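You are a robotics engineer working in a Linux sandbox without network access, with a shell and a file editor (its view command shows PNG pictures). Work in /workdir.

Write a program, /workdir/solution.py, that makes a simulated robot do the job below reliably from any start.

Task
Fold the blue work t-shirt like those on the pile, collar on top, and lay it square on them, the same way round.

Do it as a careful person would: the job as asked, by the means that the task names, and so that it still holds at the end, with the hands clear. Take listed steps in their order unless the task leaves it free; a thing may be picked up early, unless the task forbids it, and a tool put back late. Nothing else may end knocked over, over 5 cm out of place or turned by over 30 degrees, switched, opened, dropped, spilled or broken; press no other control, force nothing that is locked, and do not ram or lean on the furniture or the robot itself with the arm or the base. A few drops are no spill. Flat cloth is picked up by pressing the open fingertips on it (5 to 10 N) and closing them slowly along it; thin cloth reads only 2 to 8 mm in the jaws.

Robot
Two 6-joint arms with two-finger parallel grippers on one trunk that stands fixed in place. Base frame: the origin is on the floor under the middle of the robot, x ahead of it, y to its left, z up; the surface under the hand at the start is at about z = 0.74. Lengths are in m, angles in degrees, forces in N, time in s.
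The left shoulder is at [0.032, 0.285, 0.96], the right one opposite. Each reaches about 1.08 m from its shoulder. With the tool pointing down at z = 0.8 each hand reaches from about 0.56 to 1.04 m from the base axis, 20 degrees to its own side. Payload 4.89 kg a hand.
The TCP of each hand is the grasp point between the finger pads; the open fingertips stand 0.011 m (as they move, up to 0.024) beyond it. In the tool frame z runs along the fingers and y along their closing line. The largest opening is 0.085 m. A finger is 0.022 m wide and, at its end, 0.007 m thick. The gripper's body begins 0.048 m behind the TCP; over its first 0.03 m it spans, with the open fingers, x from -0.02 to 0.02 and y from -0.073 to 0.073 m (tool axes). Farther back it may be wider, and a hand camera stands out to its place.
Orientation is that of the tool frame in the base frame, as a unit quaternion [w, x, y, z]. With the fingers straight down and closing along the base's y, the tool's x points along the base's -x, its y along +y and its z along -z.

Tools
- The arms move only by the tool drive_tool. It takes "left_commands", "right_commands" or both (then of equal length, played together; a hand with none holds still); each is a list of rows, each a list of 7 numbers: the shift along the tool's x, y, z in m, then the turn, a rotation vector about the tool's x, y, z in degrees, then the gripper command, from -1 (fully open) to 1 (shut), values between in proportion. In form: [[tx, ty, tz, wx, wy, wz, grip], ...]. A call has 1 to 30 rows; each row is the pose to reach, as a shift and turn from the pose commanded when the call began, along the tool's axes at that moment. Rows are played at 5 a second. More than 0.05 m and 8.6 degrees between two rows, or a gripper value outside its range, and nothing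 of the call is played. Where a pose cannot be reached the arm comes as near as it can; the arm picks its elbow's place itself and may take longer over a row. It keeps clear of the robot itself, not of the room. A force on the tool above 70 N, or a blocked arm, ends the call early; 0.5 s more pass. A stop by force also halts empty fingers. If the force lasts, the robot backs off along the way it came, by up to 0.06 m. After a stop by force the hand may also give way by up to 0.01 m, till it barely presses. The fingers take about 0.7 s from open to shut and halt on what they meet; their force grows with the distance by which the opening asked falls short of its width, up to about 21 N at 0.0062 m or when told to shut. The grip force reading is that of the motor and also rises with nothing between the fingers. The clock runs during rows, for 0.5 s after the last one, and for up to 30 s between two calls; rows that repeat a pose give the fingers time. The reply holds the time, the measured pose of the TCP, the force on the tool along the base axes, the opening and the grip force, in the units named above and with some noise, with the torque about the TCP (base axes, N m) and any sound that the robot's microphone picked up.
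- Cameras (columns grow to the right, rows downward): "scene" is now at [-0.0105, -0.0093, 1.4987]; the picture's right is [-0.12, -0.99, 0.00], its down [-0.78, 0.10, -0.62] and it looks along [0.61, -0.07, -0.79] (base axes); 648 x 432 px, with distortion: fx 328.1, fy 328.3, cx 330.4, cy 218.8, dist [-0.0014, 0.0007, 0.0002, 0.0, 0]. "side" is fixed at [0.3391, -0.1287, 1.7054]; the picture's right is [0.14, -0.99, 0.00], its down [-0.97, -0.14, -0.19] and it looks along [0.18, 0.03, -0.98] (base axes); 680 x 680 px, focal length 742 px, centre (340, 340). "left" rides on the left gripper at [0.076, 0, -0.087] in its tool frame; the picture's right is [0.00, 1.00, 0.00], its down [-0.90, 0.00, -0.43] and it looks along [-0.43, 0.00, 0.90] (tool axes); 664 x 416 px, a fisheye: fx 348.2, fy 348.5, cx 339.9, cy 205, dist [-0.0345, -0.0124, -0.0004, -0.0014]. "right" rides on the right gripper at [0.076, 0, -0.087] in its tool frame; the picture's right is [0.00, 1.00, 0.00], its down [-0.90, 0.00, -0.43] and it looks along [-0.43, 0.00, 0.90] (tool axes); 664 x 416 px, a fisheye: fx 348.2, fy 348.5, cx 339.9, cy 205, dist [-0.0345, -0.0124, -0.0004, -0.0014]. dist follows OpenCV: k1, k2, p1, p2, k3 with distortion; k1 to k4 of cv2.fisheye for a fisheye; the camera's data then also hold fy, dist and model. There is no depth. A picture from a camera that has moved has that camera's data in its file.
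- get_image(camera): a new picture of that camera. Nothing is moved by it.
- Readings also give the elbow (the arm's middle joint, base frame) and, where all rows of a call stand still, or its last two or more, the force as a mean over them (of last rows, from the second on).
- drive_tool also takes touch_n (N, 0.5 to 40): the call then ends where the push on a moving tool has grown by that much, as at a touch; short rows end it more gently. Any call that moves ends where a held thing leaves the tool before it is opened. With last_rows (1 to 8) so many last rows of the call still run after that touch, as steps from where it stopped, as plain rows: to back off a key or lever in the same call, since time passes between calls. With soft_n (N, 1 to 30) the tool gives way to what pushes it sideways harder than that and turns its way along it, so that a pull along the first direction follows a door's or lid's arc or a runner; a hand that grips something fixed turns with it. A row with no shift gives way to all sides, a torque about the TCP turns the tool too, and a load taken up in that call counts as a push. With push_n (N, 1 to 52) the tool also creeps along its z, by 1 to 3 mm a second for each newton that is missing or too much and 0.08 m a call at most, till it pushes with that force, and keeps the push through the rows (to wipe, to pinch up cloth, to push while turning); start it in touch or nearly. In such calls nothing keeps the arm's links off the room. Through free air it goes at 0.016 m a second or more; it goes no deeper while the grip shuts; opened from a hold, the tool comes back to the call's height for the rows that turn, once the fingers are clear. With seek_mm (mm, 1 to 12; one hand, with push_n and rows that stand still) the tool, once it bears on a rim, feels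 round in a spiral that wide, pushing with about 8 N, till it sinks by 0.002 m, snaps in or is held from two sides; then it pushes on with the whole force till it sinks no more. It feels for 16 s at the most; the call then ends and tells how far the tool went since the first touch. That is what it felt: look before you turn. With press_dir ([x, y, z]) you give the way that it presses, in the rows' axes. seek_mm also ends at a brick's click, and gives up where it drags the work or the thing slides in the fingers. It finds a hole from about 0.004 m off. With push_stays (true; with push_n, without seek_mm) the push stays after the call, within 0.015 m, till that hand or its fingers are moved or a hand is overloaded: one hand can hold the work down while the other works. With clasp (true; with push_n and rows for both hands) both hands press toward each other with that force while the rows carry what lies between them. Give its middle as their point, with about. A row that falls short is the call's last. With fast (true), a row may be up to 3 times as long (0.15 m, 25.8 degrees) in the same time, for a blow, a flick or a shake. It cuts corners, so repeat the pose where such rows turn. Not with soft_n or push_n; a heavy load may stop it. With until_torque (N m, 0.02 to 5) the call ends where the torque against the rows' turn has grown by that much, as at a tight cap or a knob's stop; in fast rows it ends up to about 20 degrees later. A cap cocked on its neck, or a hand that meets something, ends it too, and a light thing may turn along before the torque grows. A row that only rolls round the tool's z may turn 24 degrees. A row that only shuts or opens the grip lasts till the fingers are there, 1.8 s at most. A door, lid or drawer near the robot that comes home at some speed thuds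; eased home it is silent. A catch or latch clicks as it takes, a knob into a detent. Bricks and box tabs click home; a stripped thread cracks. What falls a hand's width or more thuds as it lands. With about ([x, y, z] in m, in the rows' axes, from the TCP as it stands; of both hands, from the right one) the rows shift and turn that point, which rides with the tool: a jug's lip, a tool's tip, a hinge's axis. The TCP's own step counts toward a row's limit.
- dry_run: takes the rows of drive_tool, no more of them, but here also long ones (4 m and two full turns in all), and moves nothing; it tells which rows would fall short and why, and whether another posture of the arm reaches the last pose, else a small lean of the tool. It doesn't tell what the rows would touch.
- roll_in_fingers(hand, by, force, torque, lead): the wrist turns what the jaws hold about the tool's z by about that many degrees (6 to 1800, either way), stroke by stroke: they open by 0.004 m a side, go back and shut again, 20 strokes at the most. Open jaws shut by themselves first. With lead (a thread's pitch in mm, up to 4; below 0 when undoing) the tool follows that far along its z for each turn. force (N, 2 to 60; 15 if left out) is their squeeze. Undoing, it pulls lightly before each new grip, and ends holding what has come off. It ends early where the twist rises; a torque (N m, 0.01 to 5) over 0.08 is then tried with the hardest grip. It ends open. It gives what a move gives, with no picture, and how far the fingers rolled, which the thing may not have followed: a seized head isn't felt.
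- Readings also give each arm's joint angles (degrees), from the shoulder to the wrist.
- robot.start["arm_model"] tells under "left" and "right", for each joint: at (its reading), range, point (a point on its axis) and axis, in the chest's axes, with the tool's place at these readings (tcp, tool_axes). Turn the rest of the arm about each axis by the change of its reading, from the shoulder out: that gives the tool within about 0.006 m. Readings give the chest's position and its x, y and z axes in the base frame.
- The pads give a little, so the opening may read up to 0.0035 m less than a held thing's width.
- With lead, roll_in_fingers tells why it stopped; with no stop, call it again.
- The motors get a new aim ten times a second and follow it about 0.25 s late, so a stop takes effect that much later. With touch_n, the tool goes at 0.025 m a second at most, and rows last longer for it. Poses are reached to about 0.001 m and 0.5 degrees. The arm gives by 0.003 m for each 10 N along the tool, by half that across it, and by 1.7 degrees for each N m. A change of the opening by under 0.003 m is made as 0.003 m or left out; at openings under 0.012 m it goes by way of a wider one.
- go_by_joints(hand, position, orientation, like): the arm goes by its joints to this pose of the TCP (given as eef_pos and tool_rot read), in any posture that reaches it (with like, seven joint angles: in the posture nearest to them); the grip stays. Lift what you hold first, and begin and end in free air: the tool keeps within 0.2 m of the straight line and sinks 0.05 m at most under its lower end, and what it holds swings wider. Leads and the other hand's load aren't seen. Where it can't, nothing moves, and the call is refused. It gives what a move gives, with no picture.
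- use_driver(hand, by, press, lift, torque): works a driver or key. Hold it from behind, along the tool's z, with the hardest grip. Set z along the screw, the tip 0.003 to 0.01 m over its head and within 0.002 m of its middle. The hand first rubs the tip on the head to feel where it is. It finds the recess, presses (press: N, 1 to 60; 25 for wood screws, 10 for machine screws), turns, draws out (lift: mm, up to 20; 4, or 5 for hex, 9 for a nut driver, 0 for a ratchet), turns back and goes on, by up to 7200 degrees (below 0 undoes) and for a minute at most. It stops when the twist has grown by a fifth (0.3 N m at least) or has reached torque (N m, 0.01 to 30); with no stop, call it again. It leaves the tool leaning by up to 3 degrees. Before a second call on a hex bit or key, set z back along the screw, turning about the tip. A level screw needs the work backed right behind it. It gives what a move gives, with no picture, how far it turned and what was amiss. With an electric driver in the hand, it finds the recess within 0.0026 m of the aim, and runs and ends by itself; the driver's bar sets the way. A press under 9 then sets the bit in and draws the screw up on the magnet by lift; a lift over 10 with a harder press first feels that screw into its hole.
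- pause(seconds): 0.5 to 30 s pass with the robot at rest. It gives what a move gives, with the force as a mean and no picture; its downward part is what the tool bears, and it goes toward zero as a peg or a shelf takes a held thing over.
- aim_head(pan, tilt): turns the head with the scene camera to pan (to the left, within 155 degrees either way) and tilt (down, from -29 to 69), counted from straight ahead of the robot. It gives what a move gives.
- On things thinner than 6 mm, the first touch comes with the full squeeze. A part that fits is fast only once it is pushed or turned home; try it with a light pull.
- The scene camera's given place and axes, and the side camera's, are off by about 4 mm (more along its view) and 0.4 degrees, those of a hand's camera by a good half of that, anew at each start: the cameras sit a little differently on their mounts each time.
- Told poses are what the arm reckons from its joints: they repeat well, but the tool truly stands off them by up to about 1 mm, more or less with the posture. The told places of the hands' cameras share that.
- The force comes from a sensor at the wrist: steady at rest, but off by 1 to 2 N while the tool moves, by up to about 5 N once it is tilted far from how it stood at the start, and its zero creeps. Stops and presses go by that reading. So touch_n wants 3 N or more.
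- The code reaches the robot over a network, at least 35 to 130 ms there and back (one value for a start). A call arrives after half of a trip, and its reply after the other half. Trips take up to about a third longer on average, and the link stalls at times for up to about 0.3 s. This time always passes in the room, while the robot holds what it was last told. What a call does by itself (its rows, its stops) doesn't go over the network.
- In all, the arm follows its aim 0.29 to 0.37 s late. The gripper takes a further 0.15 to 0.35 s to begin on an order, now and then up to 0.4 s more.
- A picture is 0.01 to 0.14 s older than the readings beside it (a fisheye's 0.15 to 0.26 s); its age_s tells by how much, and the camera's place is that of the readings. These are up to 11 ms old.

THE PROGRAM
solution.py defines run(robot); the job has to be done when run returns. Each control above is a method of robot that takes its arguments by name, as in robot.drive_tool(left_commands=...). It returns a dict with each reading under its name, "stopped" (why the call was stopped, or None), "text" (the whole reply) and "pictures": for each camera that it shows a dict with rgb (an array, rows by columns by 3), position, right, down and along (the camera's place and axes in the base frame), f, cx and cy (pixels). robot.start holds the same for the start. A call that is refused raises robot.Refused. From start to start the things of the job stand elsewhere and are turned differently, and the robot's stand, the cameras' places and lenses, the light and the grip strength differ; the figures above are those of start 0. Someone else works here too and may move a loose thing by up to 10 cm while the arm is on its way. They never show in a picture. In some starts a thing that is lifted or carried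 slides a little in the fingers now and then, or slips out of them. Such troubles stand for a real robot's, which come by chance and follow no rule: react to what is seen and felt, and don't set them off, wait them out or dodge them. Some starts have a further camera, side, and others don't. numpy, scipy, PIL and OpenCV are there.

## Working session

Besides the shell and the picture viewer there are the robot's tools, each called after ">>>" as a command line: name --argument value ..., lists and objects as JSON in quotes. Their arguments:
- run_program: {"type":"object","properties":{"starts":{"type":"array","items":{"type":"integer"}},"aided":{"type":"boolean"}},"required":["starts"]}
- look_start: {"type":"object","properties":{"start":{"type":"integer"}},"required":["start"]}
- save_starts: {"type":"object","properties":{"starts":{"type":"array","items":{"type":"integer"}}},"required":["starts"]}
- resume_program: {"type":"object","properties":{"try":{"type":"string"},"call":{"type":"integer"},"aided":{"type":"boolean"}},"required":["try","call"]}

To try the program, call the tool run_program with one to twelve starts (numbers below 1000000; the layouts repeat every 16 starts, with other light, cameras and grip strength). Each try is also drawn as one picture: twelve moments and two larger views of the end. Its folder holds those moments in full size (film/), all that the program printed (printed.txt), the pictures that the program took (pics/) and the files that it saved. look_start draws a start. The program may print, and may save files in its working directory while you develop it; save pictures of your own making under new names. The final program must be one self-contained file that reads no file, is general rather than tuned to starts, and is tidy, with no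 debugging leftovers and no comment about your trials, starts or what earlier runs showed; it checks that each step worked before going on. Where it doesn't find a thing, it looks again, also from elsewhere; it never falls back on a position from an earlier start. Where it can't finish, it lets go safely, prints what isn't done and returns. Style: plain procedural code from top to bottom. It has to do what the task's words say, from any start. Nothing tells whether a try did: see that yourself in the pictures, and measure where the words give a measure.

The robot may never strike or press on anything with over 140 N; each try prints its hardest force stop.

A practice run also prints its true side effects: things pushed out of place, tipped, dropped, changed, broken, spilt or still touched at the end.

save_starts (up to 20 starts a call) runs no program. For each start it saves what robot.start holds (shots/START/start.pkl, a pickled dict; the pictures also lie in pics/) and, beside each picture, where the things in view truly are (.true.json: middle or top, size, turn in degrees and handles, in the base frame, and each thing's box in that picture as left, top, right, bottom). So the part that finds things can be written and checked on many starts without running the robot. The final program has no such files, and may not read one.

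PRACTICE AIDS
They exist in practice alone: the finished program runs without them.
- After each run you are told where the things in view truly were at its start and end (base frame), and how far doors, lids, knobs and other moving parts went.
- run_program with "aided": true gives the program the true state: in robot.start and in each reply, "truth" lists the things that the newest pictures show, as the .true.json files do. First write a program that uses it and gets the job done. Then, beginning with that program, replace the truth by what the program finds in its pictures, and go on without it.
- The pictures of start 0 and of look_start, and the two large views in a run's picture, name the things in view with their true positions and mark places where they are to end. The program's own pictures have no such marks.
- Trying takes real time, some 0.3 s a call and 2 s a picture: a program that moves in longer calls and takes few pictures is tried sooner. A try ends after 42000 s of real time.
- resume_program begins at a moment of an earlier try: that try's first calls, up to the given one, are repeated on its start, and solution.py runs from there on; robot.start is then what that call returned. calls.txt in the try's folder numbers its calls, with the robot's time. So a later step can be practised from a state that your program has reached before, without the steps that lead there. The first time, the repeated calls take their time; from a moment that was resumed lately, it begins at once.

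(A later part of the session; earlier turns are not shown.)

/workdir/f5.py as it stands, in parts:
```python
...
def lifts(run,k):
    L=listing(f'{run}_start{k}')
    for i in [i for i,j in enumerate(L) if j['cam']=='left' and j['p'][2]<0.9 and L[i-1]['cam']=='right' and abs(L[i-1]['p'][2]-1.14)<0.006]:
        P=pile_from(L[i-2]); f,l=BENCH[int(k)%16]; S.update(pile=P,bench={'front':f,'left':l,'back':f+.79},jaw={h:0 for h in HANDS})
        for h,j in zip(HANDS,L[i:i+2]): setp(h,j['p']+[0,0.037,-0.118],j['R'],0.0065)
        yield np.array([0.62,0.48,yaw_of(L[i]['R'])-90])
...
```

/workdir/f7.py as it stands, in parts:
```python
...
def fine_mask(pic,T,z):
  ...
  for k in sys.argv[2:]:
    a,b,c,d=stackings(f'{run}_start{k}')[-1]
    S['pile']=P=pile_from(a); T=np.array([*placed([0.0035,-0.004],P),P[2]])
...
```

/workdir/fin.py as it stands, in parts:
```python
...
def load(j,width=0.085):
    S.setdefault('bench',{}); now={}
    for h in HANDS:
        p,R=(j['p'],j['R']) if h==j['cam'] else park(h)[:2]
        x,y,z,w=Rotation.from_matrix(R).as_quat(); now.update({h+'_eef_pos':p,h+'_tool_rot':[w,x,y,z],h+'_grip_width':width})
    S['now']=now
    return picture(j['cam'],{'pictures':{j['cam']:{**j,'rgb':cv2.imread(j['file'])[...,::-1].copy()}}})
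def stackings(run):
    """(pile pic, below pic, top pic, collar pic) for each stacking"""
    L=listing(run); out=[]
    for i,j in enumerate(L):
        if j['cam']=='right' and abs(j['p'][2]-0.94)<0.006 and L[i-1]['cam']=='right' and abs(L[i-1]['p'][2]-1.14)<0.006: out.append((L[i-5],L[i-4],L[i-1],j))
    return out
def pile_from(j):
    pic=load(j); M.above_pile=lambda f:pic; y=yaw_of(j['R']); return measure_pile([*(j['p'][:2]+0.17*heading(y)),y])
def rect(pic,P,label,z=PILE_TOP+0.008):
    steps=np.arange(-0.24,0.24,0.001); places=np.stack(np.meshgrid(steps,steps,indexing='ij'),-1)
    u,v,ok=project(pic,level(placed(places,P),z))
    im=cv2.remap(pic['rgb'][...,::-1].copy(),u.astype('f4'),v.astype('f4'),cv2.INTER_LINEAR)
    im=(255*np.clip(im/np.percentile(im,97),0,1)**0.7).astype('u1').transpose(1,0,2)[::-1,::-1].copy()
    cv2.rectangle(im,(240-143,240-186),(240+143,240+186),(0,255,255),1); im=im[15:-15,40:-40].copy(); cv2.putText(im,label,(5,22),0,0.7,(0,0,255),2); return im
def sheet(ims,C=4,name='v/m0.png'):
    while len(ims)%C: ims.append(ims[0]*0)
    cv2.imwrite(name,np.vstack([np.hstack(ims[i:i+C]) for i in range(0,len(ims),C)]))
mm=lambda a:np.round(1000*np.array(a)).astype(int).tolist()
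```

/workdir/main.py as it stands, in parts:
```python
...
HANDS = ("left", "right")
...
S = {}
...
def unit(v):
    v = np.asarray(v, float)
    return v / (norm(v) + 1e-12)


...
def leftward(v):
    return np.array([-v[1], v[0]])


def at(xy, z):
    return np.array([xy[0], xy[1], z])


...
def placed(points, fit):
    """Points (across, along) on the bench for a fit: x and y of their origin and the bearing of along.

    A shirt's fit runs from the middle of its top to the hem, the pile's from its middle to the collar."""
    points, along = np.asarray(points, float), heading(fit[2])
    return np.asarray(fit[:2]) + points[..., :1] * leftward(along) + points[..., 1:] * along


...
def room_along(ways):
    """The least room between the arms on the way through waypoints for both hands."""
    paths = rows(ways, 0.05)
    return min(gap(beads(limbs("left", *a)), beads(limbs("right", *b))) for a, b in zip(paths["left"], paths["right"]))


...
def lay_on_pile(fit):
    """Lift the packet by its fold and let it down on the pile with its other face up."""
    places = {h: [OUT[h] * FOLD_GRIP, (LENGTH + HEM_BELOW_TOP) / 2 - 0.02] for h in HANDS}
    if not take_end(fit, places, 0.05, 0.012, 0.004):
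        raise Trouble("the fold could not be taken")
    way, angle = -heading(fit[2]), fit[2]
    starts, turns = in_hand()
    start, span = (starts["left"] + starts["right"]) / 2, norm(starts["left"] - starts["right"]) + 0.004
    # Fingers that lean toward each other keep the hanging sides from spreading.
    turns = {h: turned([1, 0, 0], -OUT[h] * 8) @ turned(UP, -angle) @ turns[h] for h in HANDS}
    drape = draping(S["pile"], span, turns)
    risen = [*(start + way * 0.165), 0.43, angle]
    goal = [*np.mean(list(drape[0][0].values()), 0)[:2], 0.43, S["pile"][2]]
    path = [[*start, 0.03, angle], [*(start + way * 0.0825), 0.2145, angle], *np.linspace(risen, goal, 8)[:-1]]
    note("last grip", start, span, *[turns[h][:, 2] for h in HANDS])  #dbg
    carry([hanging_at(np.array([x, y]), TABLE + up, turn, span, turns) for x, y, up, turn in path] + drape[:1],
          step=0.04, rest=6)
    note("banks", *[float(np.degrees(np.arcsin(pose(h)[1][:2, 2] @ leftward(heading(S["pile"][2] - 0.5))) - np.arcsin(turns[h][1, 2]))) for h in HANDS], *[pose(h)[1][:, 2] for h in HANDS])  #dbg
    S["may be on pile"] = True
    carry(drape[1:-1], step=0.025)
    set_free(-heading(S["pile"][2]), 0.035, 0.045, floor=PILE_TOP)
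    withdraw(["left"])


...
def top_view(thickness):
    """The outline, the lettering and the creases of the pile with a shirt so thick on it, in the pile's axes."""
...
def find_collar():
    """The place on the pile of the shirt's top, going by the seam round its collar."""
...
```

View /workdir/v/m0.png

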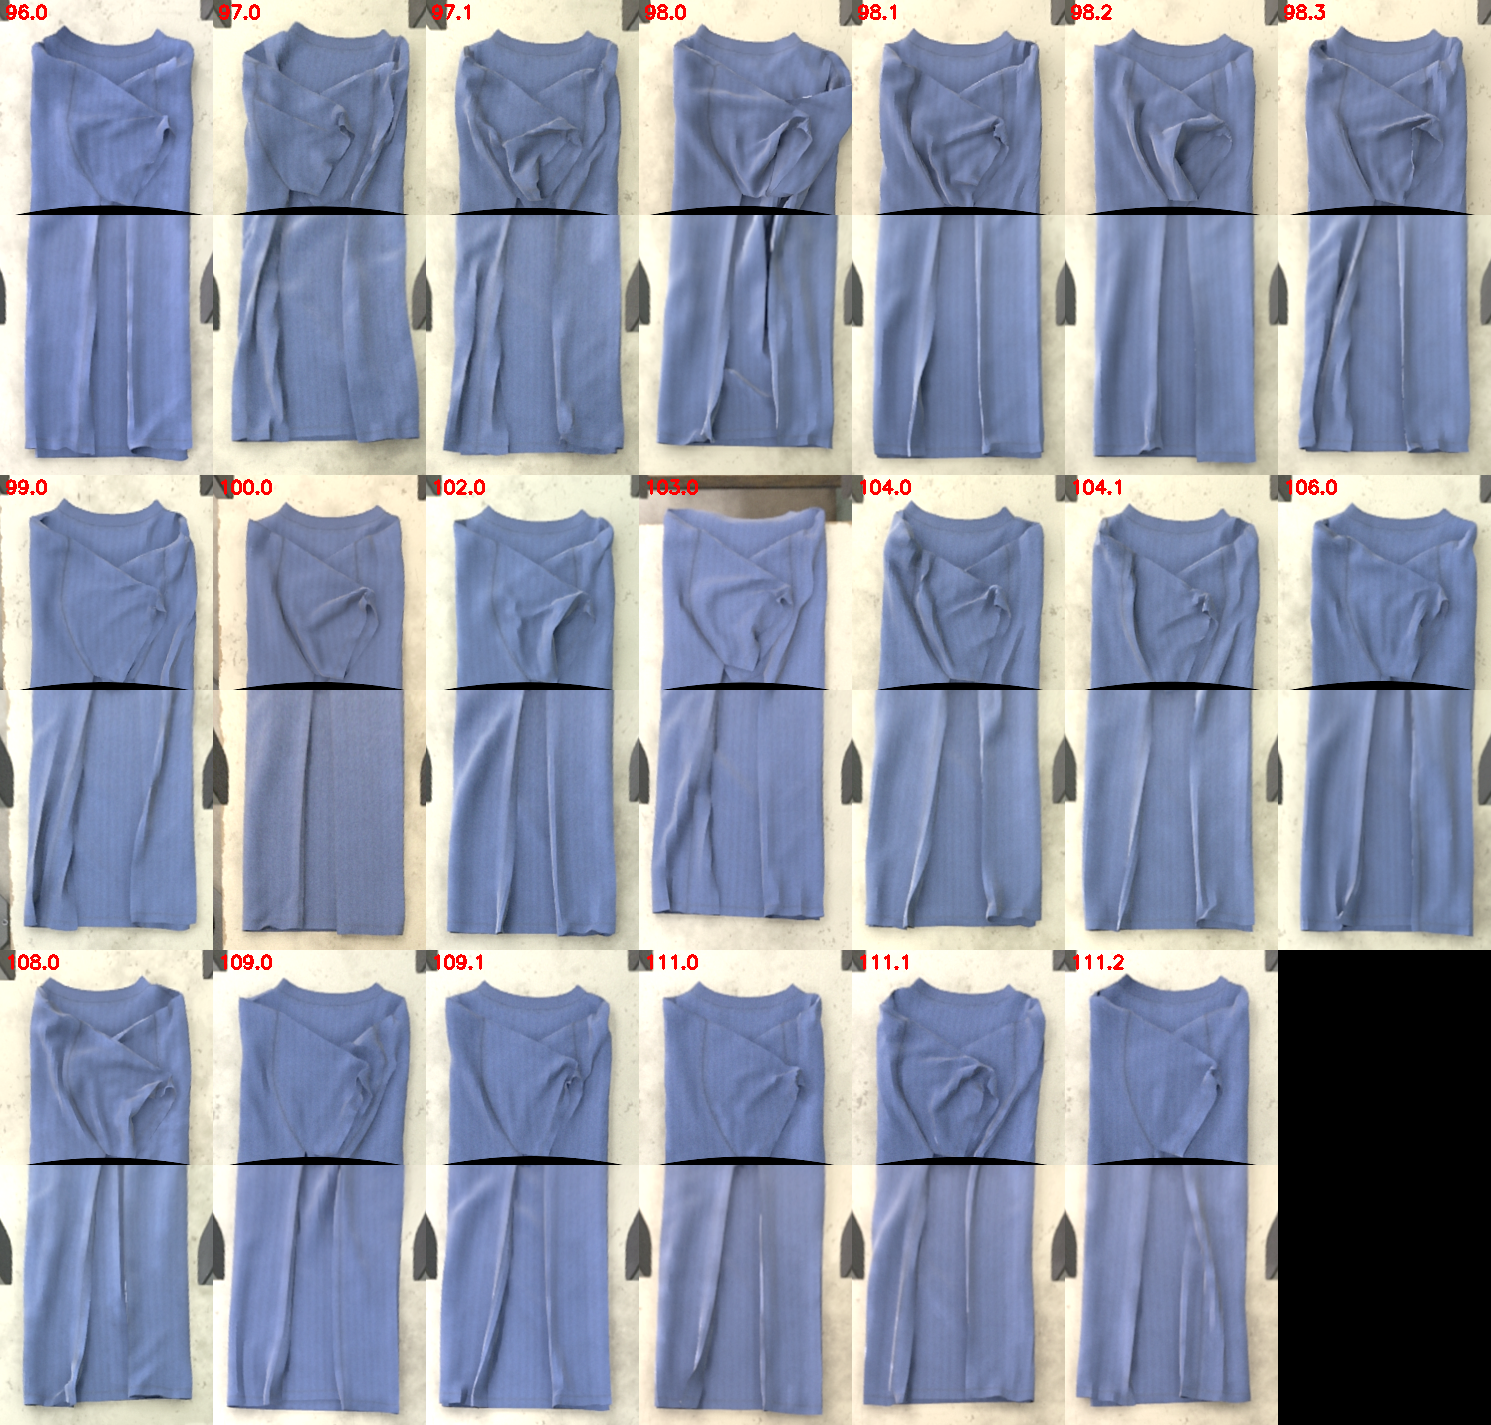

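```bash
cd /workdir; cat > g2.py <<'EOF'
import glob,re,numpy as np,collections
D=collections.defaultdict(list)
g=lambda x:[(float(a.split(',')[2]),1000*float(w)) for a,w in re.findall(r'F\[([^\]]*)\] w=([-\d.]+)',x)]
for f in sorted(glob.glob('runs/03[45]_start*/log.txt')):
    L=[l for l in open(f).read().split('\n') if not l.startswith('   ')]
    for i,l in enumerate(L):
        if l.startswith('target') and L[i+1].startswith('t=') and L[i+2].startswith('t='):
            hands=[x.split()[1] for x in L[i-1:i+1] if x.startswith('target')]
            kind=next((k for k in ('slack','hem pull','last grip','target') if L[i+3].startswith(k)),'other')
            nxt=next(x for x in L[i+3:] if x.startswith('t='))
            for h in hands:
                k=h=='right'; D[kind,h].append((g(L[i+1])[k][0],*g(L[i+2])[k],g(nxt)[k][1]))
for k,v in sorted(D.items()):
    v=np.array(v); print(k,len(v),'press',np.percentile(v[:,0],[10,50,90]).round(),'shut',np.percentile(v[:,1],[10,50,90]).round(),'w',np.percentile(v[:,2],[10,50,90]).round(1),'stalled',(v[:,2]>12).sum(),v[v[:,2]>12][:8,1:].round().tolist())
EOF
python3 g2.py; grep -h "left the tool" -A1 runs/03[45]_start*/log.txt | cut -c1-200 | head -40; export OMP_NUM_THREADS=1; python3 f5.py 036 96 99 103 104
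```

```text
('hem pull', 'left') 27 press [6. 7. 9.] shut [10. 12. 14.] w [3.6 4.7 7.1] stalled 0 []
('hem pull', 'right') 29 press [ 8.  9. 12.] shut [10. 15. 21.] w [3.5 4.5 6.1] stalled 0 []
('last grip', 'left') 31 press [12. 14. 15.] shut [18. 24. 26.] w [7.2 8.  9.7] stalled 3 [[21.0, 20.0, 6.0], [19.0, 25.0, 7.0], [18.0, 26.0, 7.0]]
('last grip', 'right') 31 press [12. 13. 14.] shut [15. 21. 28.] w [ 7.4 20.5 24.8] stalled 18 [[20.0, 25.0, 8.0], [20.0, 24.0, 8.0], [15.0, 23.0, 7.0], [21.0, 23.0, 8.0], [16.0, 24.0, 6.0], [21.0, 23.0, 8.0], [21.0, 24.0, 7.0], [25.0, 15.0, 6.0]]
('other', 'left') 244 press [ 6.  8. 10.] shut [ 8. 11. 16.] w [3.2 4.1 6.4] stalled 9 [[0.0, 85.0, 45.0], [-0.0, 85.0, 45.0], [0.0, 85.0, 45.0], [18.0, 26.0, 4.0], [13.0, 12.0, 4.0], [-0.0, 85.0, 45.0], [14.0, 12.0, 5.0], [18.0, 15.0, 4.0]]
('other', 'right') 247 press [ 6.  7. 14.] shut [ 7. 11. 23.] w [3.1 4.3 7.9] stalled 20 [[-0.0, 46.0, 46.0], [0.0, 45.0, 45.0], [-0.0, 45.0, 45.0], [10.0, 12.0, 3.0], [28.0, 13.0, 0.0], [-0.0, 45.0, 45.0], [25.0, 15.0, 3.0], [25.0, 20.0, 2.0]]
('slack', 'left') 32 press [ 7.  9. 11.] shut [ 3. 12. 36.] w [2.3 2.8 3.6] stalled 0 []
('slack', 'right') 32 press [ 6.  8. 10.] shut [ 7. 10. 16.] w [2.9 3.3 4.1] stalled 0 []
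   >> stopped in row 13 (right hand): the held thing left the tool; the commanded pose is now the measured one
t=18.8 n=13 real=81 | l [0.421 0.62  1.05 ] F[-0.4, -0.8, 1.1] w=0.0452 | r [0.647 0.1   1.551] F[-2.0, -2.0, 0.1] w=0.0
--
   >> stopped in row 1 (right hand): the held thing left the tool; the commanded pose is now the measured one
t=40.7 n=5 real=30 | l [0.506 0.589 1.396] F[-0.5, 0.0, -1.4] w=0.0038 | r [ 0.501 -0.093  1.4  ] F[0.0, 0.2, -0.2] w=0.0
--
   >> stopped in row 14 (right hand): the held thing left the tool; the commanded pose is now the measured one
t=22.1 n=16 real=91 | l [0.421 0.62  1.049] F[0.1, -0.3, 0.1] w=0.0451 | r [ 0.562 -0.034  1.535] F[1.2, 0.9, 1.8] w=0.0
--
   >> stopped in row 3 (right hand): the held thing left the tool; the commanded pose is now the measured one
t=298.5 n=5 real=20 | l [0.419 0.621 1.05 ] F[-0.2, -0.2, 0.6] w=0.0448 | r [ 0.623 -0.691  0.809] F[0.8, 0.4, 0.7] w=0.0799
--
   >> stopped in row 3 (right hand): the held thing left the tool; the commanded pose is now the measured one
t=308.2 n=5 real=39 | l [0.42 0.62 1.05] F[-0.1, -0.8, -0.6] w=0.0448 | r [ 0.661 -0.376  0.816] F[-1.5, -0.8, 1.5] w=0.0788
--
   >> stopped in row 3 (right hand): the held thing left the tool; the commanded pose is now the measured one
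t=266.1 n=5 real=1 | l [0.42 0.62 1.05] F[-0.1, -0.6, 0.2] w=0.0447 | r [ 0.782 -0.192  0.808] F[-1.3, 0.9, -1.7] w=0.0809
--
   >> stopped in row 3 (right hand): the held thing left the tool; the commanded pose is now the measured one
t=669.1 n=5 real=22 | l [0.42 0.62 1.05] F[-0.5, -0.6, -0.6] w=0.0447 | r [ 0.782 -0.191  0.808] F[-1.4, 0.8, -2.1] w=0.0803
--
   >> stopped in row 4 (right hand): the held thing left the tool; the commanded pose is now the measured one
t=285.5 n=14 real=45 | l [0.418 0.619 1.05 ] F[0.2, 0.8, 0.3] w=0.0451 | r [0.667 0.227 1.04 ] F[-0.1, 0.2, 0.1] w=0.0
--
   >> stopped in row 5 (right hand): the held thing left the tool; the commanded pose is now the measured one
t=212.2 n=13 real=48 | l [0.589 0.561 1.032] F[0.2, 0.2, -0.7] w=0.0033 | r [ 0.56  -0.018  1.031] F[-0.2, 0.1, 0.4] w=0.0
--
   >> stopped in row 2 (left hand): the held thing left the tool; the commanded pose is now the measured one
t=541.6 n=2 real=13 | l [0.5   0.577 1.404] F[-0.2, -0.1, -0.2] w=0.0024 | r [ 0.5   -0.087  1.396] F[-0.3, -0.3, -1.0] w=0.0024
--
   >> stopped in row 3 (right hand): the held thing left the tool; the commanded pose is now the measured one
t=19.3 n=16 real=30 | l [0.42 0.62 1.05] F[-0.4, 0.1, 0.2] w=0.0451 | r [ 0.508 -0.502  0.932] F[-1.4, -0.6, -0.6] w=0.0
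--
   >> stopped in row 3 (right hand): the held thing left the tool; the commanded pose is now the measured one
t=276.6 n=5 real=1 | l [0.42 0.62 1.05] F[0.2, 0.8, 0.1] w=0.0446 | r [ 0.4   -0.277  0.808] F[0.1, -1.5, -0.1] w=0.0796
--
   >> stopped in row 4 (right hand): the held thing left the tool; the commanded pose is now the measured one
t=294.2 n=18 real=51 | l [0.42 0.62 1.05] F[0.4, 1.1, -0.1] w=0.0446 | r [0.601 0.19  0.864] F[0.2, -0.9, -0.7] w=0.0
--
   >> stopped in row 5 (right hand): the held thing left the tool; the commanded pose is now the measured one
96 0 l [728, 129, 766]  -10   0 |  -18  10 |  -18   0 |   -8   0 |  -13 -23 |   -7 -26 |   -1 -27 |    5 -26 |   11 -24 |   26 -21 |   50 -12 |
96 0 r [531, 135, 765]   -0   0 |    8  10 |    8  10 |    9  20 |    6  12 |    3  13 |   -1  13 |   -4  12 |   -7  11 |   -9   9 |  -11   7 |
       [(0.035, 10, 8), (0.04, 10, 5)]
99 0 l [826, 173, 765]  -10   0 |  -18  10 |  -18  -9 |    2 -20 |    3 -50 |    5 -52 |   13 -41 |   15 -30 |   23 -24 |   38 -17 |   52  -5 |
99 0 r [626, 177, 761]   -0  -0 |    8  10 |    8  19 |    9  39 |   -1  40 |  -15  46 |    6  19 |   21  -3 |   21   3 |   30   9 |   26  16 |
       [(0.061, 10, 5), (0.082, 11, 5)]
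103 0 l [723, 137, 765]  -10   1 |  -18  10 |  -18   1 |   -8  10 |  -13 -23 |   -7 -26 |   -6 -19 |   -1 -20 |   14 -22 |   19 -18 |   61  -4 |
103 0 r [528, 142, 761]   -0  -0 |    8   9 |    8   9 |    9  29 |    6  11 |    2  12 |   -1  12 |   -4  12 |   -7  10 |  -10   8 |   -2   8 |
       [(0.036, 10, 8), (0.046, 10, 5)]
104 0 l [721, 175, 766]  -10   0 |  -18  10 |  -18   0 |   -8  10 |  -15 -13 |  -16  -8 |  -13 -12 |  -18  -9 |  -15 -14 |  -11 -17 |   -7 -19 |
104 0 r [523, 174, 761]    0  -0 |    8   9 |    8   9 |    8  29 |    6  11 |    3  12 |   -0  13 |   -3  12 |   -6  11 |   -9   9 |  -11   7 |
       [(0.028, 10, 8), (0.045, 10, 7)]
104 1 l [711, 188, 765]  -10   1 |  -18  10 |  -18   1 |   -8   0 |  -15 -13 |  -16  -8 |  -13 -12 |  -18  -9 |  -15 -14 |  -11 -17 |   -7 -19 |
104 1 r [516, 192, 760]   -0  -1 |    8   9 |    8   9 |    9  29 |    6  11 |    3  12 |   -0  12 |   -3  12 |   -6  10 |   -9   9 |  -10   6 |
       [(0.024, 10, 8), (0.042, 10, 7)]
```

```bash
cd /workdir; cat ed.py; export OMP_NUM_THREADS=1; cat > f10.py <<'EOF'
from f5 import *
import inspect
src=inspect.getsource(M.lay_on_pile)
fwd=sys.argv[1]
exec(src.replace('way * 0.165','way * '+fwd),M.__dict__)
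out=[]
for k in '96 97 98 99 100 102 103 104 106 108 109 111'.split():
    for n,fit in enumerate(lifts('036',k)):
        def mv(ways,*a):
            # lean of each tool about the line between the hands, along the lift
            le={h:[] for h in HANDS}
            for (pl,Rl),(pr,Rr) in zip(ways['left'],ways['right']):
                t=at(-leftward(unit((pl+0.013*Rl[:,2]-pr-0.013*Rr[:,2])[:2])),0)
                for h,R in zip(HANDS,(Rl,Rr)): le[h].append(round(np.degrees(np.arcsin(R[:,2]@t))))
            print(fwd,k,n,'L',le['left'],'R',le['right'],'room',mm(room_along(ways))); raise Stop
        M.move=mv; M.take_end=lambda *a:True
        try: M.lay_on_pile(fit)
        except Stop: pass
        except Trouble as e: print(fwd,k,n,e)
EOF
for f in 0.165 0.0825 0.04; do python3 f10.py $f > v/l_$f.txt & done; wait; cat v/l_0.165.txt; echo; cat v/l_0.0825.txt; echo; cat v/l_0.04.txt; nproc
```

```text
import re
def sub(path, old, new, count=1):
    s=open(path).read(); assert old in s, (path, old[:60]); open(path,'w').write(s.replace(old,new,count))
def swap(path, name, new):
    s=open(path).read(); m=re.search(r'^def %s\(.*?(?=^(?:def |# -----|VARIANT)|\Z)'%name, s, re.S|re.M); assert m, name
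    open(path,'w').write(s[:m.start()]+(new.strip('\n')+'\n\n\n' if new else '')+s[m.end():])
0.165 96 0 L [-9, 0, 0, 19, 19, 19, 19, 19, 28, 47] R [-10, -10, -20, -10, -10, -10, -10, -10, -10, -10] room 23
0.165 97 0 L [-9, -9, -10, 0, 0, -9, -9, -9, -9, -9] R [-9, -9, -29, -9, -9, -9, -9, -9, -9, -9] room 24
0.165 97 1 L [-9, 0, -10, 10, 0, 0, -9, -9, -9, -9] R [-10, -10, -30, -10, -10, -10, -10, -10, -10, -10] room 25
0.165 98 0 L [-10, -10, 0, 38, 28, 19, 19, 19, 38, 42] R [-10, -20, -30, -10, -10, -10, -10, -10, -10, -10] room 13
0.165 98 1 L [-9, 0, -10, 19, 19, 19, 19, 19, 29, 43] R [-9, -9, -29, -9, -9, -9, -9, -9, -9, -9] room 25
0.165 98 2 L [-10, 0, -10, 19, 19, 19, 19, 19, 28, 42] R [-10, -10, -30, -10, -10, -10, -10, -10, -10, -10] room 21
0.165 98 3 L [-9, 0, 0, 19, 19, 19, 19, 19, 28, 43] R [-9, -9, -29, -9, -9, -9, -9, -9, -9, -9] room 21
0.165 99 0 L [-10, 9, 20, 49, 47, 38, 28, 28, 38, 47] R [-10, -20, -39, -39, -49, -9, 20, 20, 30, 30] room 20
0.165 100 0 L [-9, -9, 0, 47, 29, 29, 19, 29, 29, 47] R [-10, -20, -30, -30, -40, -10, 20, 20, 30, 49] room 17
0.165 102 0 L [-10, 0, 0, 19, 19, 19, 19, 19, 28, 38] R [-10, -10, -30, -10, -10, -10, -10, -10, -10, -10] room 19
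0.165 103 0 L [-10, 0, -10, 19, 19, 9, 9, 19, 19, 55] R [-9, -9, -29, -9, -9, -9, -9, -9, -9, 0] room 23
0.165 104 0 L [-10, 0, -10, 9, 0, 0, -10, -10, -10, -10] R [-10, -10, -29, -10, -10, -10, -10, -10, -10, -10] room 22
0.165 104 1 L [-10, 0, 0, 9, 0, 0, -10, -10, -10, -10] R [-9, -9, -29, -9, -9, -9, -9, -9, -9, -9] room 20
0.165 106 0 L [-10, 0, 0, 28, 28, 28, 28, 28, 37, 47] R [-10, -10, -29, -10, -10, -10, -10, -10, -10, 0] room 21
0.165 108 0 L [-9, -9, -10, 28, 19, 19, 19, 19, 28, 55] R [-10, -20, -30, -20, -10, -10, 0, 10, 20, 30] room 18
0.165 109 0 L [-9, 0, -10, 19, 19, 19, 19, 19, 28, 43] R [-10, -10, -39, -10, -10, -10, -10, -10, -10, 0] room 23
0.165 109 1 L [-9, 0, 0, 19, 19, 19, 19, 19, 28, 43] R [-10, -10, -30, -10, -10, -10, -10, -10, -10, 0] room 22
0.165 111 0 L [-10, 0, 0, 19, 19, 9, 9, 9, 19, 38] R [-10, -10, -30, -10, -10, -10, -10, -10, -10, 0] room 23
0.165 111 1 L [-9, -9, -10, 10, 10, 10, 10, 10, 19, 38] R [-10, -10, -30, -10, -10, -10, -10, -10, -10, 0] room 24
0.165 111 2 L [-9, -9, -10, 19, 10, 10, 10, 10, 19, 38] R [-10, -10, -30, -10, -10, -10, -10, -10, -10, 0] room 19

0.0825 96 0 L [-9, 0, 0, 28, 19, 19, 19, 19, 28, 47] R [-10, -10, -10, -10, -10, -10, -10, -10, -10, -10] room 22
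0.0825 97 0 L [-9, -9, -10, 0, 0, 0, -9, -9, -9, -9] R [-9, -9, -19, -9, -9, -9, -9, -9, -9, -9] room 23
0.0825 97 1 L [-9, 0, -10, 10, 10, 0, 0, -9, -9, -9] R [-10, -10, -20, -10, -10, -10, -10, -10, -10, -10] room 23
0.0825 98 0 L [-10, -10, 10, 38, 28, 19, 19, 28, 38, 42] R [-10, -20, -20, -10, -10, -10, -10, -10, -10, -10] room 24
0.0825 98 1 L [-9, 0, -10, 19, 19, 19, 19, 19, 38, 43] R [-9, -9, -19, -9, -9, -9, -9, -9, -9, -9] room 23
0.0825 98 2 L [-10, 0, 0, 19, 19, 19, 19, 19, 38, 42] R [-10, -10, -20, -10, -10, -10, -10, -10, -10, -10] room 22
0.0825 98 3 L [-9, 0, 0, 19, 19, 19, 19, 19, 38, 43] R [-9, -9, -19, -9, -9, -9, -9, -9, -9, -9] room 19
0.0825 99 0 L [-10, 9, 20, 40, 47, 38, 28, 28, 38, 47] R [-10, -20, -29, -20, -20, 10, 10, 20, 30, 30] room 20
0.0825 100 0 L [-9, -9, 20, 38, 29, 29, 29, 29, 29, 47] R [-10, -20, -20, -10, -10, 10, 10, 20, 30, 49] room 26
0.0825 102 0 L [-10, 0, 0, 19, 19, 19, 19, 19, 28, 38] R [-10, -10, -20, -10, -10, -10, -10, -10, -10, -10] room 20
0.0825 103 0 L [-10, 0, 0, 19, 19, 19, 19, 19, 28, 55] R [-9, -9, -9, -9, -9, -9, -9, -9, -9, 0] room 19
0.0825 104 0 L [-10, 0, -10, 9, 0, 0, -10, -10, -10, -10] R [-10, -10, -19, -10, -10, -10, -10, -10, -10, -10] room 20
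0.0825 104 1 L [-10, 0, 0, 9, 0, 0, -10, -10, -10, -10] R [-9, -9, -19, -9, -9, -9, -9, -9, -9, -9] room 19
0.0825 106 0 L [-10, 0, 0, 28, 28, 28, 28, 28, 37, 47] R [-10, -10, -20, -10, -10, -10, -10, -10, -10, 0] room 20
0.0825 108 0 L [-9, -9, 0, 28, 19, 19, 19, 19, 28, 55] R [-10, -20, -20, -10, -10, -10, -10, 10, 20, 30] room 26
0.0825 109 0 L [-9, 0, -10, 19, 19, 19, 19, 19, 28, 43] R [-10, -10, -30, -10, -10, -10, -10, -10, -10, 0] room 22
0.0825 109 1 L [-9, 0, 0, 19, 19, 19, 19, 19, 28, 43] R [-10, -10, -20, -10, -10, -10, -10, -10, -10, 0] room 20
0.0825 111 0 L [-10, 0, 0, 19, 19, 19, 19, 19, 19, 38] R [-10, -10, -20, -10, -10, -10, -10, -10, -10, 0] room 21
0.0825 111 1 L [-9, -9, -10, 10, 10, 10, 10, 10, 19, 38] R [-10, -10, -20, -10, -10, -10, -10, -10, -10, 0] room 20
0.0825 111 2 L [-9, -9, 0, 19, 19, 19, 10, 19, 19, 38] R [-10, -10, -20, -10, -10, -10, -10, -10, -10, 0] room 19

0.04 96 0 L [-9, 0, 38, 28, 19, 19, 19, 19, 28, 47] R [-10, -10, -10, -10, -10, -10, -10, -10, -10, -10] room 28
0.04 97 0 L [-9, -9, 19, 0, 0, 0, -9, -9, -9, -9] R [-9, -9, -19, -9, -9, -9, -9, -9, -9, -9] room 22
0.04 97 1 L [-9, 0, 0, 10, 10, 0, 0, -9, -9, -9] R [-10, -10, -10, -10, -10, -10, -10, -10, -10, -10] room 21
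0.04 98 0 L [-10, -10, 20, 38, 28, 28, 28, 28, 38, 42] R [-10, -20, -10, -10, -10, -10, -10, -10, -10, -10] room 23
0.04 98 1 L [-9, 0, 0, 19, 19, 19, 19, 29, 38, 43] R [-9, -9, -9, -9, -9, -9, -9, -9, -9, -9] room 21
0.04 98 2 L [-10, 0, -10, 19, 19, 19, 19, 28, 38, 42] R [-10, -10, -20, -10, -10, -10, -10, -10, -10, -10] room 22
0.04 98 3 L [-9, 0, -10, 19, 19, 19, 19, 28, 38, 43] R [-9, -9, -19, -9, -9, -9, -9, -9, -9, -9] room 19
0.04 99 0 L [-10, 9, 20, 40, 47, 38, 28, 28, 38, 47] R [-10, -20, -20, -10, -10, 0, 10, 20, 30, 30] room 20
0.04 100 0 L [-9, -9, 20, 38, 29, 29, 29, 29, 29, 47] R [-10, -20, -10, -10, -10, 0, 10, 20, 30, 49] room 24
0.04 102 0 L [-10, 0, -10, 19, 19, 19, 19, 19, 28, 38] R [-10, -10, -20, -10, -10, -10, -10, -10, -10, -10] room 21
0.04 103 0 L [-10, 0, 0, 28, 19, 19, 19, 19, 28, 55] R [-9, -9, -9, -9, -9, -9, -9, -9, -9, 0] room 23
0.04 104 0 L [-10, 0, 38, 9, 9, 0, 0, -10, -10, -10] R [-10, -10, -10, -10, -10, -10, -10, -10, -10, -10] room 19
0.04 104 1 L [-10, 0, -10, 9, 9, 0, 0, -10, -10, -10] R [-9, -9, -19, -9, -9, -9, -9, -9, -9, -9] room 20
0.04 106 0 L [-10, 0, -10, 28, 28, 28, 28, 28, 37, 47] R [-10, -10, -20, -10, -10, -10, -10, -10, -10, 0] room 20
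0.04 108 0 L [-9, -9, 0, 28, 28, 19, 19, 19, 28, 55] R [-10, -20, -20, -10, -10, -10, -10, 10, 20, 30] room 32
0.04 109 0 L [-9, 0, -10, 19, 19, 19, 19, 19, 28, 43] R [-10, -10, -20, -10, -10, -10, -10, -10, -10, 0] room 18
0.04 109 1 L [-9, 0, -10, 19, 19, 19, 19, 19, 28, 43] R [-10, -10, -20, -10, -10, -10, -10, -10, -10, 0] room 21
0.04 111 0 L [-10, 0, -10, 19, 19, 19, 19, 19, 19, 38] R [-10, -10, -20, -10, -10, -10, -10, -10, -10, 0] room 21
0.04 111 1 L [-9, -9, -10, 19, 19, 10, 10, 19, 19, 38] R [-10, -10, -20, -10, -10, -10, -10, -10, -10, 0] room 22
0.04 111 2 L [-9, -9, -10, 19, 19, 19, 19, 19, 19, 38] R [-10, -10, -20, -10, -10, -10, -10, -10, -10, 0] room 18
1
```

```bash
cd /workdir; grep -n "def pinch" -A16 main.py; grep -n "def take_hold" -A32 main.py | cut -c1-140; grep -n "def lay_on_pile" -A24 main.py | cut -c1-140; grep -n "def top_view" -A66 main.py | cut -c1-140; cat mk.py
```

```text
793:def pinch(goals, width, inner, raised=0.0):
794-    """Press the open fingertips on the cloth and close them along it; a hand's finger on its inner side stays put."""
795-    if move({h: [(touching(xy, R, width, up + raised), R, width) for up in (0.04, 0.008, 0.002, -0.001)]
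796-             for h, (xy, R) in goals.items()}):
797-        return
798-    paths = {h: [] for h in goals}
799-    for s in (0.75, 0.5, 0.25, 0.0, 0.0) if any(inner[h].any() for h in goals) else (0.6, 0.0):
800-        for h, (xy, R) in goals.items():
801-            place = touching(xy + inner[h] * width * (1 - s) / 2, R, s * width, raised - 0.001 * (s > 0))
802-            paths[h].append((place, R, s * width))
803-    if play(paths):
804-        set_jaws(goals, 0.0)
805-
806-
807-def close_look(hand, point, inward, radius):
808-    """Where the hand's camera finds a target that was seen from afar: (point, inward) or None."""
809-    pic = picture(hand)
826:def take_hold(targets, leeway=90, width=0.04, inset=0.014, way=None, yaw=None, least=0.0):
827-    """Pinch with each hand its target, at least so thick; returns whether that worked.
828-
829-    A target is a point of the outline, the direction into the cloth, and a search radius for a corner or 0 for an
830-    edge. The jaws close along the edge, or along a given way into the cloth, which makes the pinch a hinge."""
831-    for deeper in (0.0, 0.004, 0.008):
832-        goals = grasp_goals(targets, leeway, way, yaw)
833-        if not goals:
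834-            note("no grasp", targets)  #dbg
835-            return False
836-        let_go(targets)
837-        if hover(goals, max(width, 0.045)):
838-            return False
839-        found = {h: close_look(h, *target) for h, target in targets.items()}
840-        for h in targets: note("target", h, *targets[h], "->", *(found[h] or ()))  #dbg
841-        if not all(found.values()):
842-            return False
843-        for h, (point, inward) in found.items():
844-            depth = inset + 0.004 * (targets[h][2] > 0) if way is None else inset / max(inward @ way, 0.7)
845-            found[h] = (point + inward * (depth + deeper), inward)
846-        goals = grasp_goals(found, leeway, way, yaw)
847-        if not goals:
848-            return False
849-        pinch(goals, width, toward_other({h: goals[h][0] for h in goals}) if way is None else dict.fromkeys(goals, way))
850-        targets = {h: target for h, target in targets.items() if not holds(h) or opening(h) < least}
851-        if not targets:
852-            return True
853-    return False
854-
855-
856-def set_free(way, width, sweep, sink=0.0, floor=TABLE):
857-    """Let go of a hinge: the fingers behind stay put as they open, then all sweep the cloth's end flat and rise."""
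858-    tips, turns = {h: fingertips(h) for h in HANDS}, in_hand()[1]
1433:def lay_on_pile(fit):
1434-    """Lift the packet by its fold and let it down on the pile with its other face up."""
1435-    places = {h: [OUT[h] * FOLD_GRIP, (LENGTH + HEM_BELOW_TOP) / 2 - 0.02] for h in HANDS}
1436-    if not take_end(fit, places, 0.05, 0.012, 0.004):
1437-        raise Trouble("the fold could not be taken")
1438-    way, angle = -heading(fit[2]), fit[2]
1439-    starts, turns = in_hand()
1440-    start, span = (starts["left"] + starts["right"]) / 2, norm(starts["left"] - starts["right"]) + 0.004
1441-    # Fingers that lean toward each other keep the hanging sides from spreading.
1442-    turns = {h: turned([1, 0, 0], -OUT[h] * 8) @ turned(UP, -angle) @ turns[h] for h in HANDS}
1443-    drape = draping(S["pile"], span, turns)
1444-    risen = [*(start + way * 0.165), 0.43, angle]
1445-    goal = [*np.mean(list(drape[0][0].values()), 0)[:2], 0.43, S["pile"][2]]
1446-    path = [[*start, 0.03, angle], [*(start + way * 0.0825), 0.2145, angle], *np.linspace(risen, goal, 8)[:-1]]
1447-    note("last grip", start, span, *[turns[h][:, 2] for h in HANDS])  #dbg
1448-    carry([hanging_at(np.array([x, y]), TABLE + up, turn, span, turns) for x, y, up, turn in path] + drape[:1],
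1449-          step=0.04, rest=6)
1450-    note("banks", *[float(np.degrees(np.arcsin(pose(h)[1][:2, 2] @ leftward(heading(S["pile"][2] - 0.5))) - np.arcsin(turns[h][1, 2])))
1451-    S["may be on pile"] = True
1452-    carry(drape[1:-1], step=0.025)
1453-    set_free(-heading(S["pile"][2]), 0.035, 0.045, floor=PILE_TOP)
1454-    withdraw(["left"])
1455-
1456-
1457-# ---------------------------------------------------------------- checking the result
1473:def top_view(thickness):
1474-    """The outline, the lettering and the creases of the pile with a shirt so thick on it, in the pile's axes."""
1475-    pic, steps = above_pile(S["pile"]), np.arange(-0.28, 0.28, 0.002)
1476-    save("pile", pic["rgb"][..., ::-1])  #dbg
1477-    found = blobs(on_top(pic, steps, steps, PILE_TOP + thickness / 3)[1], 5000)
1478-    if not found:
1479-        raise Trouble("the pile is not in sight")
1480-    places, cloth, seen, tone = on_top(pic, steps, steps, PILE_TOP + thickness)
1481-    patch, printed = found[0], print_on(cloth & found[0], seen, tone)
1482-    if printed.sum() < 500:
1483-        raise Trouble("the print does not show on top of the pile")
1484-    light = places[printed]
1485-    letters = light[np.abs(light[:, 1] - np.median(light[:, 1]) + 0.005) < 0.025]
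1486-    line = np.linalg.eigh(np.cov(letters.T))[1][:, 1]
1487-    sides = np.array([[-steps[row].min(), steps[row].max()] for row in patch.T if row.sum() > 0.7 * patch.sum(0).max()])
1488-    chest = patch & (np.abs(places[..., 0]) < 0.11) & (places[..., 1] < 0.06)
1489-    view = {"low": places[patch].min(0), "high": places[patch].max(0),
1490-            "bulge": (sides.max(0) - np.median(sides, 0)).max(),
1491-            "letters": np.array([*letters.mean(0), wrap(bearing(line), 180)]),
1492-            "creases": creases(tone[..., 0], chest & ~grown(~cloth, 10) & ~grown(printed, 5))}
1493-    note("top view", *view.values())  #dbg
1494-    return view
1495-
1496-
1497-def find_collar():
1498-    """The place on the pile of the shirt's top, going by the seam round its collar."""
1499-    above = at(placed([0, 0.1], S["pile"]), PILE_TOP + 0.16)
1500-    travel({"right": (*spot("right", above, S["pile"][2]), 0.085)}, 0.16, 2)
1501-    across, along = np.arange(-0.13, 0.13, 0.001), np.arange(-0.02, 0.2, 0.001)
1502-    places, cloth, seen, tone = on_top(picture("right"), across, along, PILE_TOP + 0.01)
1503-    save("collar", S["dbgpic"]["rgb"][..., ::-1])  #dbg
1504-    plain = ~grown(~cloth | print_on(cloth, seen, tone), 7)
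1505-    if plain.mean() < 0.3:
1506-        raise Trouble("the pile is not in sight")
1507-    light = tone[..., 0] + tone[..., 2] / 2
1508-    lines = cv2.GaussianBlur(light, (0, 0), 2.5) - light
1509-    lines = np.float32(np.clip(lines / (2 * np.median(np.abs(lines[plain]))), -1, 1) * plain)
1510-    arcs = [cv2.ellipse(np.zeros((201, 201), np.float32), (210, 100), (110, half), 0, 115, 245, 1)
1511-            for half in (80, 85, 90, 95, 100)]
1512-    match = np.max([cv2.filter2D(lines, -1, arc / arc.sum(), borderType=cv2.BORDER_CONSTANT) for arc in arcs], 0)
1513-    note("collar", places[np.unravel_index(match.argmax(), match.shape)] + [0, COLLAR_DEPTH], match.max())  #dbg
1514-    if not match.max() > 0.45:
1515-        raise Trouble("the collar does not lie open on top")
1516-    return places[np.unravel_index(match.argmax(), match.shape)] + [0, COLLAR_DEPTH]
1517-
1518-
1519-def inspect_stack(below):
1520-    """Check the stacked shirt against the view of the one below; the more time there is to do better, the stricter."""
1521-    top, collar = top_view(0.035), find_collar()
1522-    beyond = np.maximum(top["high"] + [0, 0.008], -top["low"]) - [FOLDED_WIDTH / 2 - 0.003, FOLDED_LENGTH / 2]
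1523-    shifted = np.abs(top["letters"] - below["letters"]) / [0.028, 0.033, 7]
1524-    off_middle = np.abs(collar - [0.005, FOLDED_LENGTH / 2 + 0.009]) / [NEAT, 0.04]
1525-    faults = {"the shirt juts out over the pile": beyond.max() / NEAT,
1526-              "the shirt is too wide": (top["high"][0] - top["low"][0] - FOLDED_WIDTH + 0.006) / NEAT,
1527-              "some cloth sticks out": top["bulge"] / 0.02,
1528-              "the collar is out of place": off_middle.max(),
1529-              "the shirt does not lie square on the pile": shifted.max(),
1530-              "the shirt is creased": top["creases"] / np.hypot(below["creases"], 0.026)}
1531-    worst = max(faults, key=faults.get)
1532-    note("verdict", np.array(list(faults.values())), worst)  #dbg
1533-    if faults[worst] > min(0.75 + 0.4 * S["now"]["time_s"] / TIME_LIMIT, 1):
1534-        raise Trouble(worst)
1535-
1536-
1537-# ---------------------------------------------------------------- the job
1538-
1539-def find_things():
# mk.py [final]
import sys,builtins,symtable
src=open('main.py').read()
if 'final' in sys.argv:
    src=''.join(l for l in src.splitlines(True) if not l.rstrip().endswith('#dbg'))
open('solution.py','w').write(src)
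for i,l in enumerate(src.split('\n'),1):
    if len(l)>120 and not l.endswith('#dbg'): print('LONG',i,len(l),l.strip()[:60])
top=symtable.symtable(src,'solution.py','exec')
known={s.get_name() for s in top.get_symbols() if s.is_assigned() or s.is_imported() or s.is_namespace()}|set(dir(builtins))
used=set()
def walk(t):
    for s in t.get_symbols():
        if s.is_global() and s.is_referenced():
            used.add(s.get_name())
            if s.get_name() not in known: print('UNDEFINED',s.get_name(),'in',t.get_name())
        elif t.get_type()=='function' and s.is_local() and not s.is_referenced() and s.get_name() not in ('_','.0') and not any(s.get_name() in free(c) for c in t.get_children()): print('unused local',s.get_name(),'in',t.get_name())
    for c in t.get_children(): walk(c)
def free(t): return {s.get_name() for s in t.get_symbols() if s.is_free()}
walk(top)
print('unused:',sorted(n for n in known-set(dir(builtins))-used-{'run'}),len(src.split('\n')),'lines')
```

```bash
cd /workdir; export OMP_NUM_THREADS=1; cat > f11.py <<'EOF'
# the planned check (edges at their true heights, against the shirt below) beside the triangulated figures
from f7 import *
import inspect
exec(inspect.getsource(M.top_view).replace('thickness / 3','thickness - 0.015'),M.__dict__)
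ims=[]
for run,ks in (('035','81 83 84 85 86 87 88 89 91 92 93 94'),('036','96 97 98 99 100 102 103 104 106 108 109 111')):
  for k in ks.split():
    for i,(a,b,c,d) in enumerate(stackings(f'{run}_start{k}')):
        try: S['pile']=P=pile_from(a)
        except Exception as e: print(k,i,'skip',e); continue
        M.travel=lambda *a:None
        pb=load(b); M.above_pile=lambda f:pb; below=M.top_view(0.0)
        pc=load(c); M.above_pile=lambda f:pc; top=M.top_view(0.035)
        pd=load(d); pf=M.picture; M.picture=lambda c:pd
        try: col=find_collar()
        except Trouble: col=[.999]*2
        M.picture=pf
        T=np.array([*placed([0.0035,-0.004],P),P[2]])
        f,L,R,_=fine_mask(pb,T,0.765); pe=(np.nanmax(L),np.nanmin(R)); out=[]
        for z in (0.785,0.80,0.815):
            _,L1,R1,i1=fine_mask(pc,T,z); _,L2,R2,i2=fine_mask(pd,T,z); w=(steps>0.06)&(steps<0.16)
            out.append((z,np.nanmax(L1[w])-np.nanmin(R1[w]),np.nanmax(L2[w])-np.nanmin(R2[w]),np.nanmax(L1),np.nanmin(R1)))
        o=np.array(out); z=np.interp(0,o[:,1]-o[:,2],o[:,0]); e=[np.interp(z,o[:,0],o[:,n]) for n in (3,4)]
        beyond=np.array([top['high']-below['high'],below['low']-top['low']])
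        print(f'{k}.{i}','below',mm([*below['low'],*below['high']]),'sides',mm(beyond[:,0]),'tri',mm([e[0]-pe[0],pe[1]-e[1]]),'ends',mm(beyond[:,1]),'bulge',mm(top['bulge']),'let',mm(top['letters'][:2]-below['letters'][:2]),round(top['letters'][2]-below['letters'][2],1),'col',mm(col))
        if run=='035': ims.append(cv2.resize(rect(pc,T,f'{k}.{i}',0.8),None,fx=0.8,fy=0.8,interpolation=cv2.INTER_AREA))
sheet(ims,5)
EOF
python3 f11.py
```

```text
81.0 below [-140, -186, 144, 172] sides [-10, 10] tri [-7, 19] ends [-4, 4] bulge 8 let [5, 17] 1.5 col [-1, 225]
83.0 below [-142, -186, 142, 168] sides [-10, 18] tri [-8, 23] ends [-18, 16] bulge 10 let [-26, -3] 5.4 col [-48, 177]
83.1 below [-138, -184, 144, 170] sides [-10, 18] tri [-8, 23] ends [-6, 4] bulge 6 let [-15, -4] -3.1 col [-9, 176]
84.0 below [-140, -186, 142, 168] sides [-4, 18] tri [-5, 22] ends [-2, 4] bulge 16 let [-8, 15] 8.9 col [-34, 200]
84.1 below [-138, -186, 144, 168] sides [8, 6] tri [5, 3] ends [8, 4] bulge 10 let [23, 9] -4.8 col [25, 189]
85.0 below [-142, -186, 142, 168] sides [-4, 10] tri [-3, 10] ends [10, 4] bulge 14 let [-7, 10] 3.2 col [-21, 193]
85.1 below [-138, -186, 144, 166] sides [-2, 6] tri [-5, 4] ends [2, 8] bulge 12 let [-1, -7] 0.8 col [-2, 179]
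86.0 below [-138, -186, 144, 166] sides [-2, 6] tri [-3, 7] ends [2, 4] bulge 12 let [10, 8] 3.7 col [-1, 192]
87.0 below [-138, -186, 142, 164] sides [8, 6] tri [18, 10] ends [-4, 4] bulge 14 let [-2, 32] -1.8 col [-5, 216]
88.0 below [-140, -186, 142, 168] sides [10, 10] tri [9, 7] ends [2, 6] bulge 16 let [-7, 1] 2.8 col [-8, 188]
88.1 below [-142, -186, 142, 166] sides [-8, 10] tri [-7, 15] ends [0, 4] bulge 12 let [0, 23] 1.2 col [-14, 207]
89.0 below [-140, -186, 140, 162] sides [12, 4] tri [11, 5] ends [12, 4] bulge 12 let [10, 10] -1.9 col [20, 197]
89.1 below [-140, -186, 140, 164] sides [4, 2] tri [3, 4] ends [2, 4] bulge 10 let [2, 30] 1.9 col [-5, 213]
91.0 below [-138, -186, 142, 166] sides [-2, 16] tri [-4, 17] ends [0, 4] bulge 16 let [17, 23] 5.3 col [3, 208]
91.1 below [-140, -184, 142, 166] sides [0, 0] tri [-1, 1] ends [-4, 8] bulge 12 let [14, 14] 1.0 col [8, 202]
92.0 below [-140, -184, 144, 168] sides [-4, 4] tri [-6, 4] ends [-4, 4] bulge 12 let [10, 5] -0.5 col [7, 190]
93.0 below [-138, -186, 144, 164] sides [4, 16] tri [4, 16] ends [12, 6] bulge 16 let [24, 15] 5.0 col [12, 199]
93.1 below [-138, -186, 142, 164] sides [8, 12] tri [9, 16] ends [12, 4] bulge 14 let [5, 7] -10.7 col [23, 183]
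94.0 below [-140, -186, 142, 166] sides [10, 8] tri [11, 9] ends [-6, 14] bulge 14 let [-3, -7] 2.4 col [-4, 177]
94.1 below [-138, -186, 142, 166] sides [-8, 8] tri [-5, 15] ends [6, 2] bulge 6 let [-11, 19] 0.8 col [-11, 203]
96.0 below [-142, -186, 142, 170] sides [-4, -2] tri [-7, -4] ends [-4, 4] bulge 8 let [0, 24] -2.8 col [1, 213]
97.0 below [-140, -186, 144, 170] sides [12, 2] tri [12, 1] ends [8, 4] bulge 12 let [62, 6] -3.1 col [72, 190]
97.1 below [-140, -186, 142, 168] sides [14, -2] tri [14, 0] ends [-8, 10] bulge 14 let [16, 12] 4.4 col [0, 215]
98.0 below [-140, -186, 144, 168] sides [-6, 30] tri [-12, 27] ends [22, 8] bulge 26 let [-29, 18] 9.4 col [-49, 196]
98.1 below [-140, -186, 144, 168] sides [8, 6] tri [8, 5] ends [-10, 16] bulge 14 let [6, -7] 2.8 col [2, 174]
99.0 below [-140, -186, 142, 164] sides [-2, 2] tri [-4, 6] ends [-2, 10] bulge 10 let [6, 10] 4.5 col [-16, 191]
100.0 below [-138, -186, 142, 166] sides [4, 6] tri [5, 5] ends [0, 8] bulge 15 let [4, -5] -2.7 col [19, 181]
102.0 below [-140, -186, 146, 170] sides [-10, 6] tri [-13, 6] ends [-16, 10] bulge 8 let [-6, -8] 1.1 col [-7, 177]
103.0 below [-142, -186, 142, 168] sides [8, 2] tri [6, 0] ends [8, 4] bulge 10 let [20, 13] 1.2 col [13, 199]
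104.0 below [-140, -186, 142, 164] sides [-8, 8] tri [-7, 9] ends [-2, 6] bulge 10 let [-7, 13] 3.4 col [-30, 197]
104.1 below [-140, -186, 142, 166] sides [10, -4] tri [15, -2] ends [-6, 10] bulge 12 let [8, 12] 2.7 col [0, 192]
106.0 below [-138, -186, 144, 168] sides [-2, 4] tri [-7, 1] ends [-2, 8] bulge 14 let [-2, -5] 2.9 col [-13, 181]
108.0 below [-140, -186, 144, 166] sides [0, -4] tri [2, -2] ends [-12, 6] bulge 12 let [-4, 7] -2.4 col [-2, 187]
109.0 below [-140, -186, 144, 170] sides [4, 14] tri [2, 12] ends [4, 2] bulge 16 let [-4, -1] 5.5 col [-15, 183]
109.1 below [-140, -186, 144, 168] sides [-2, 10] tri [0, 14] ends [-4, 4] bulge 10 let [4, 8] 1.2 col [3, 194]
111.0 below [-138, -186, 142, 164] sides [4, 4] tri [1, 1] ends [-14, 14] bulge 10 let [2, -21] 2.6 col [-4, 160]
111.1 below [-138, -186, 144, 164] sides [2, -12] tri [4, -12] ends [10, 4] bulge 6 let [34, 20] 4.7 col [18, 208]
111.2 below [-138, -186, 144, 164] sides [-12, -8] tri [-12, -8] ends [2, 4] bulge 6 let [4, 8] -0.2 col [13, 190]
```

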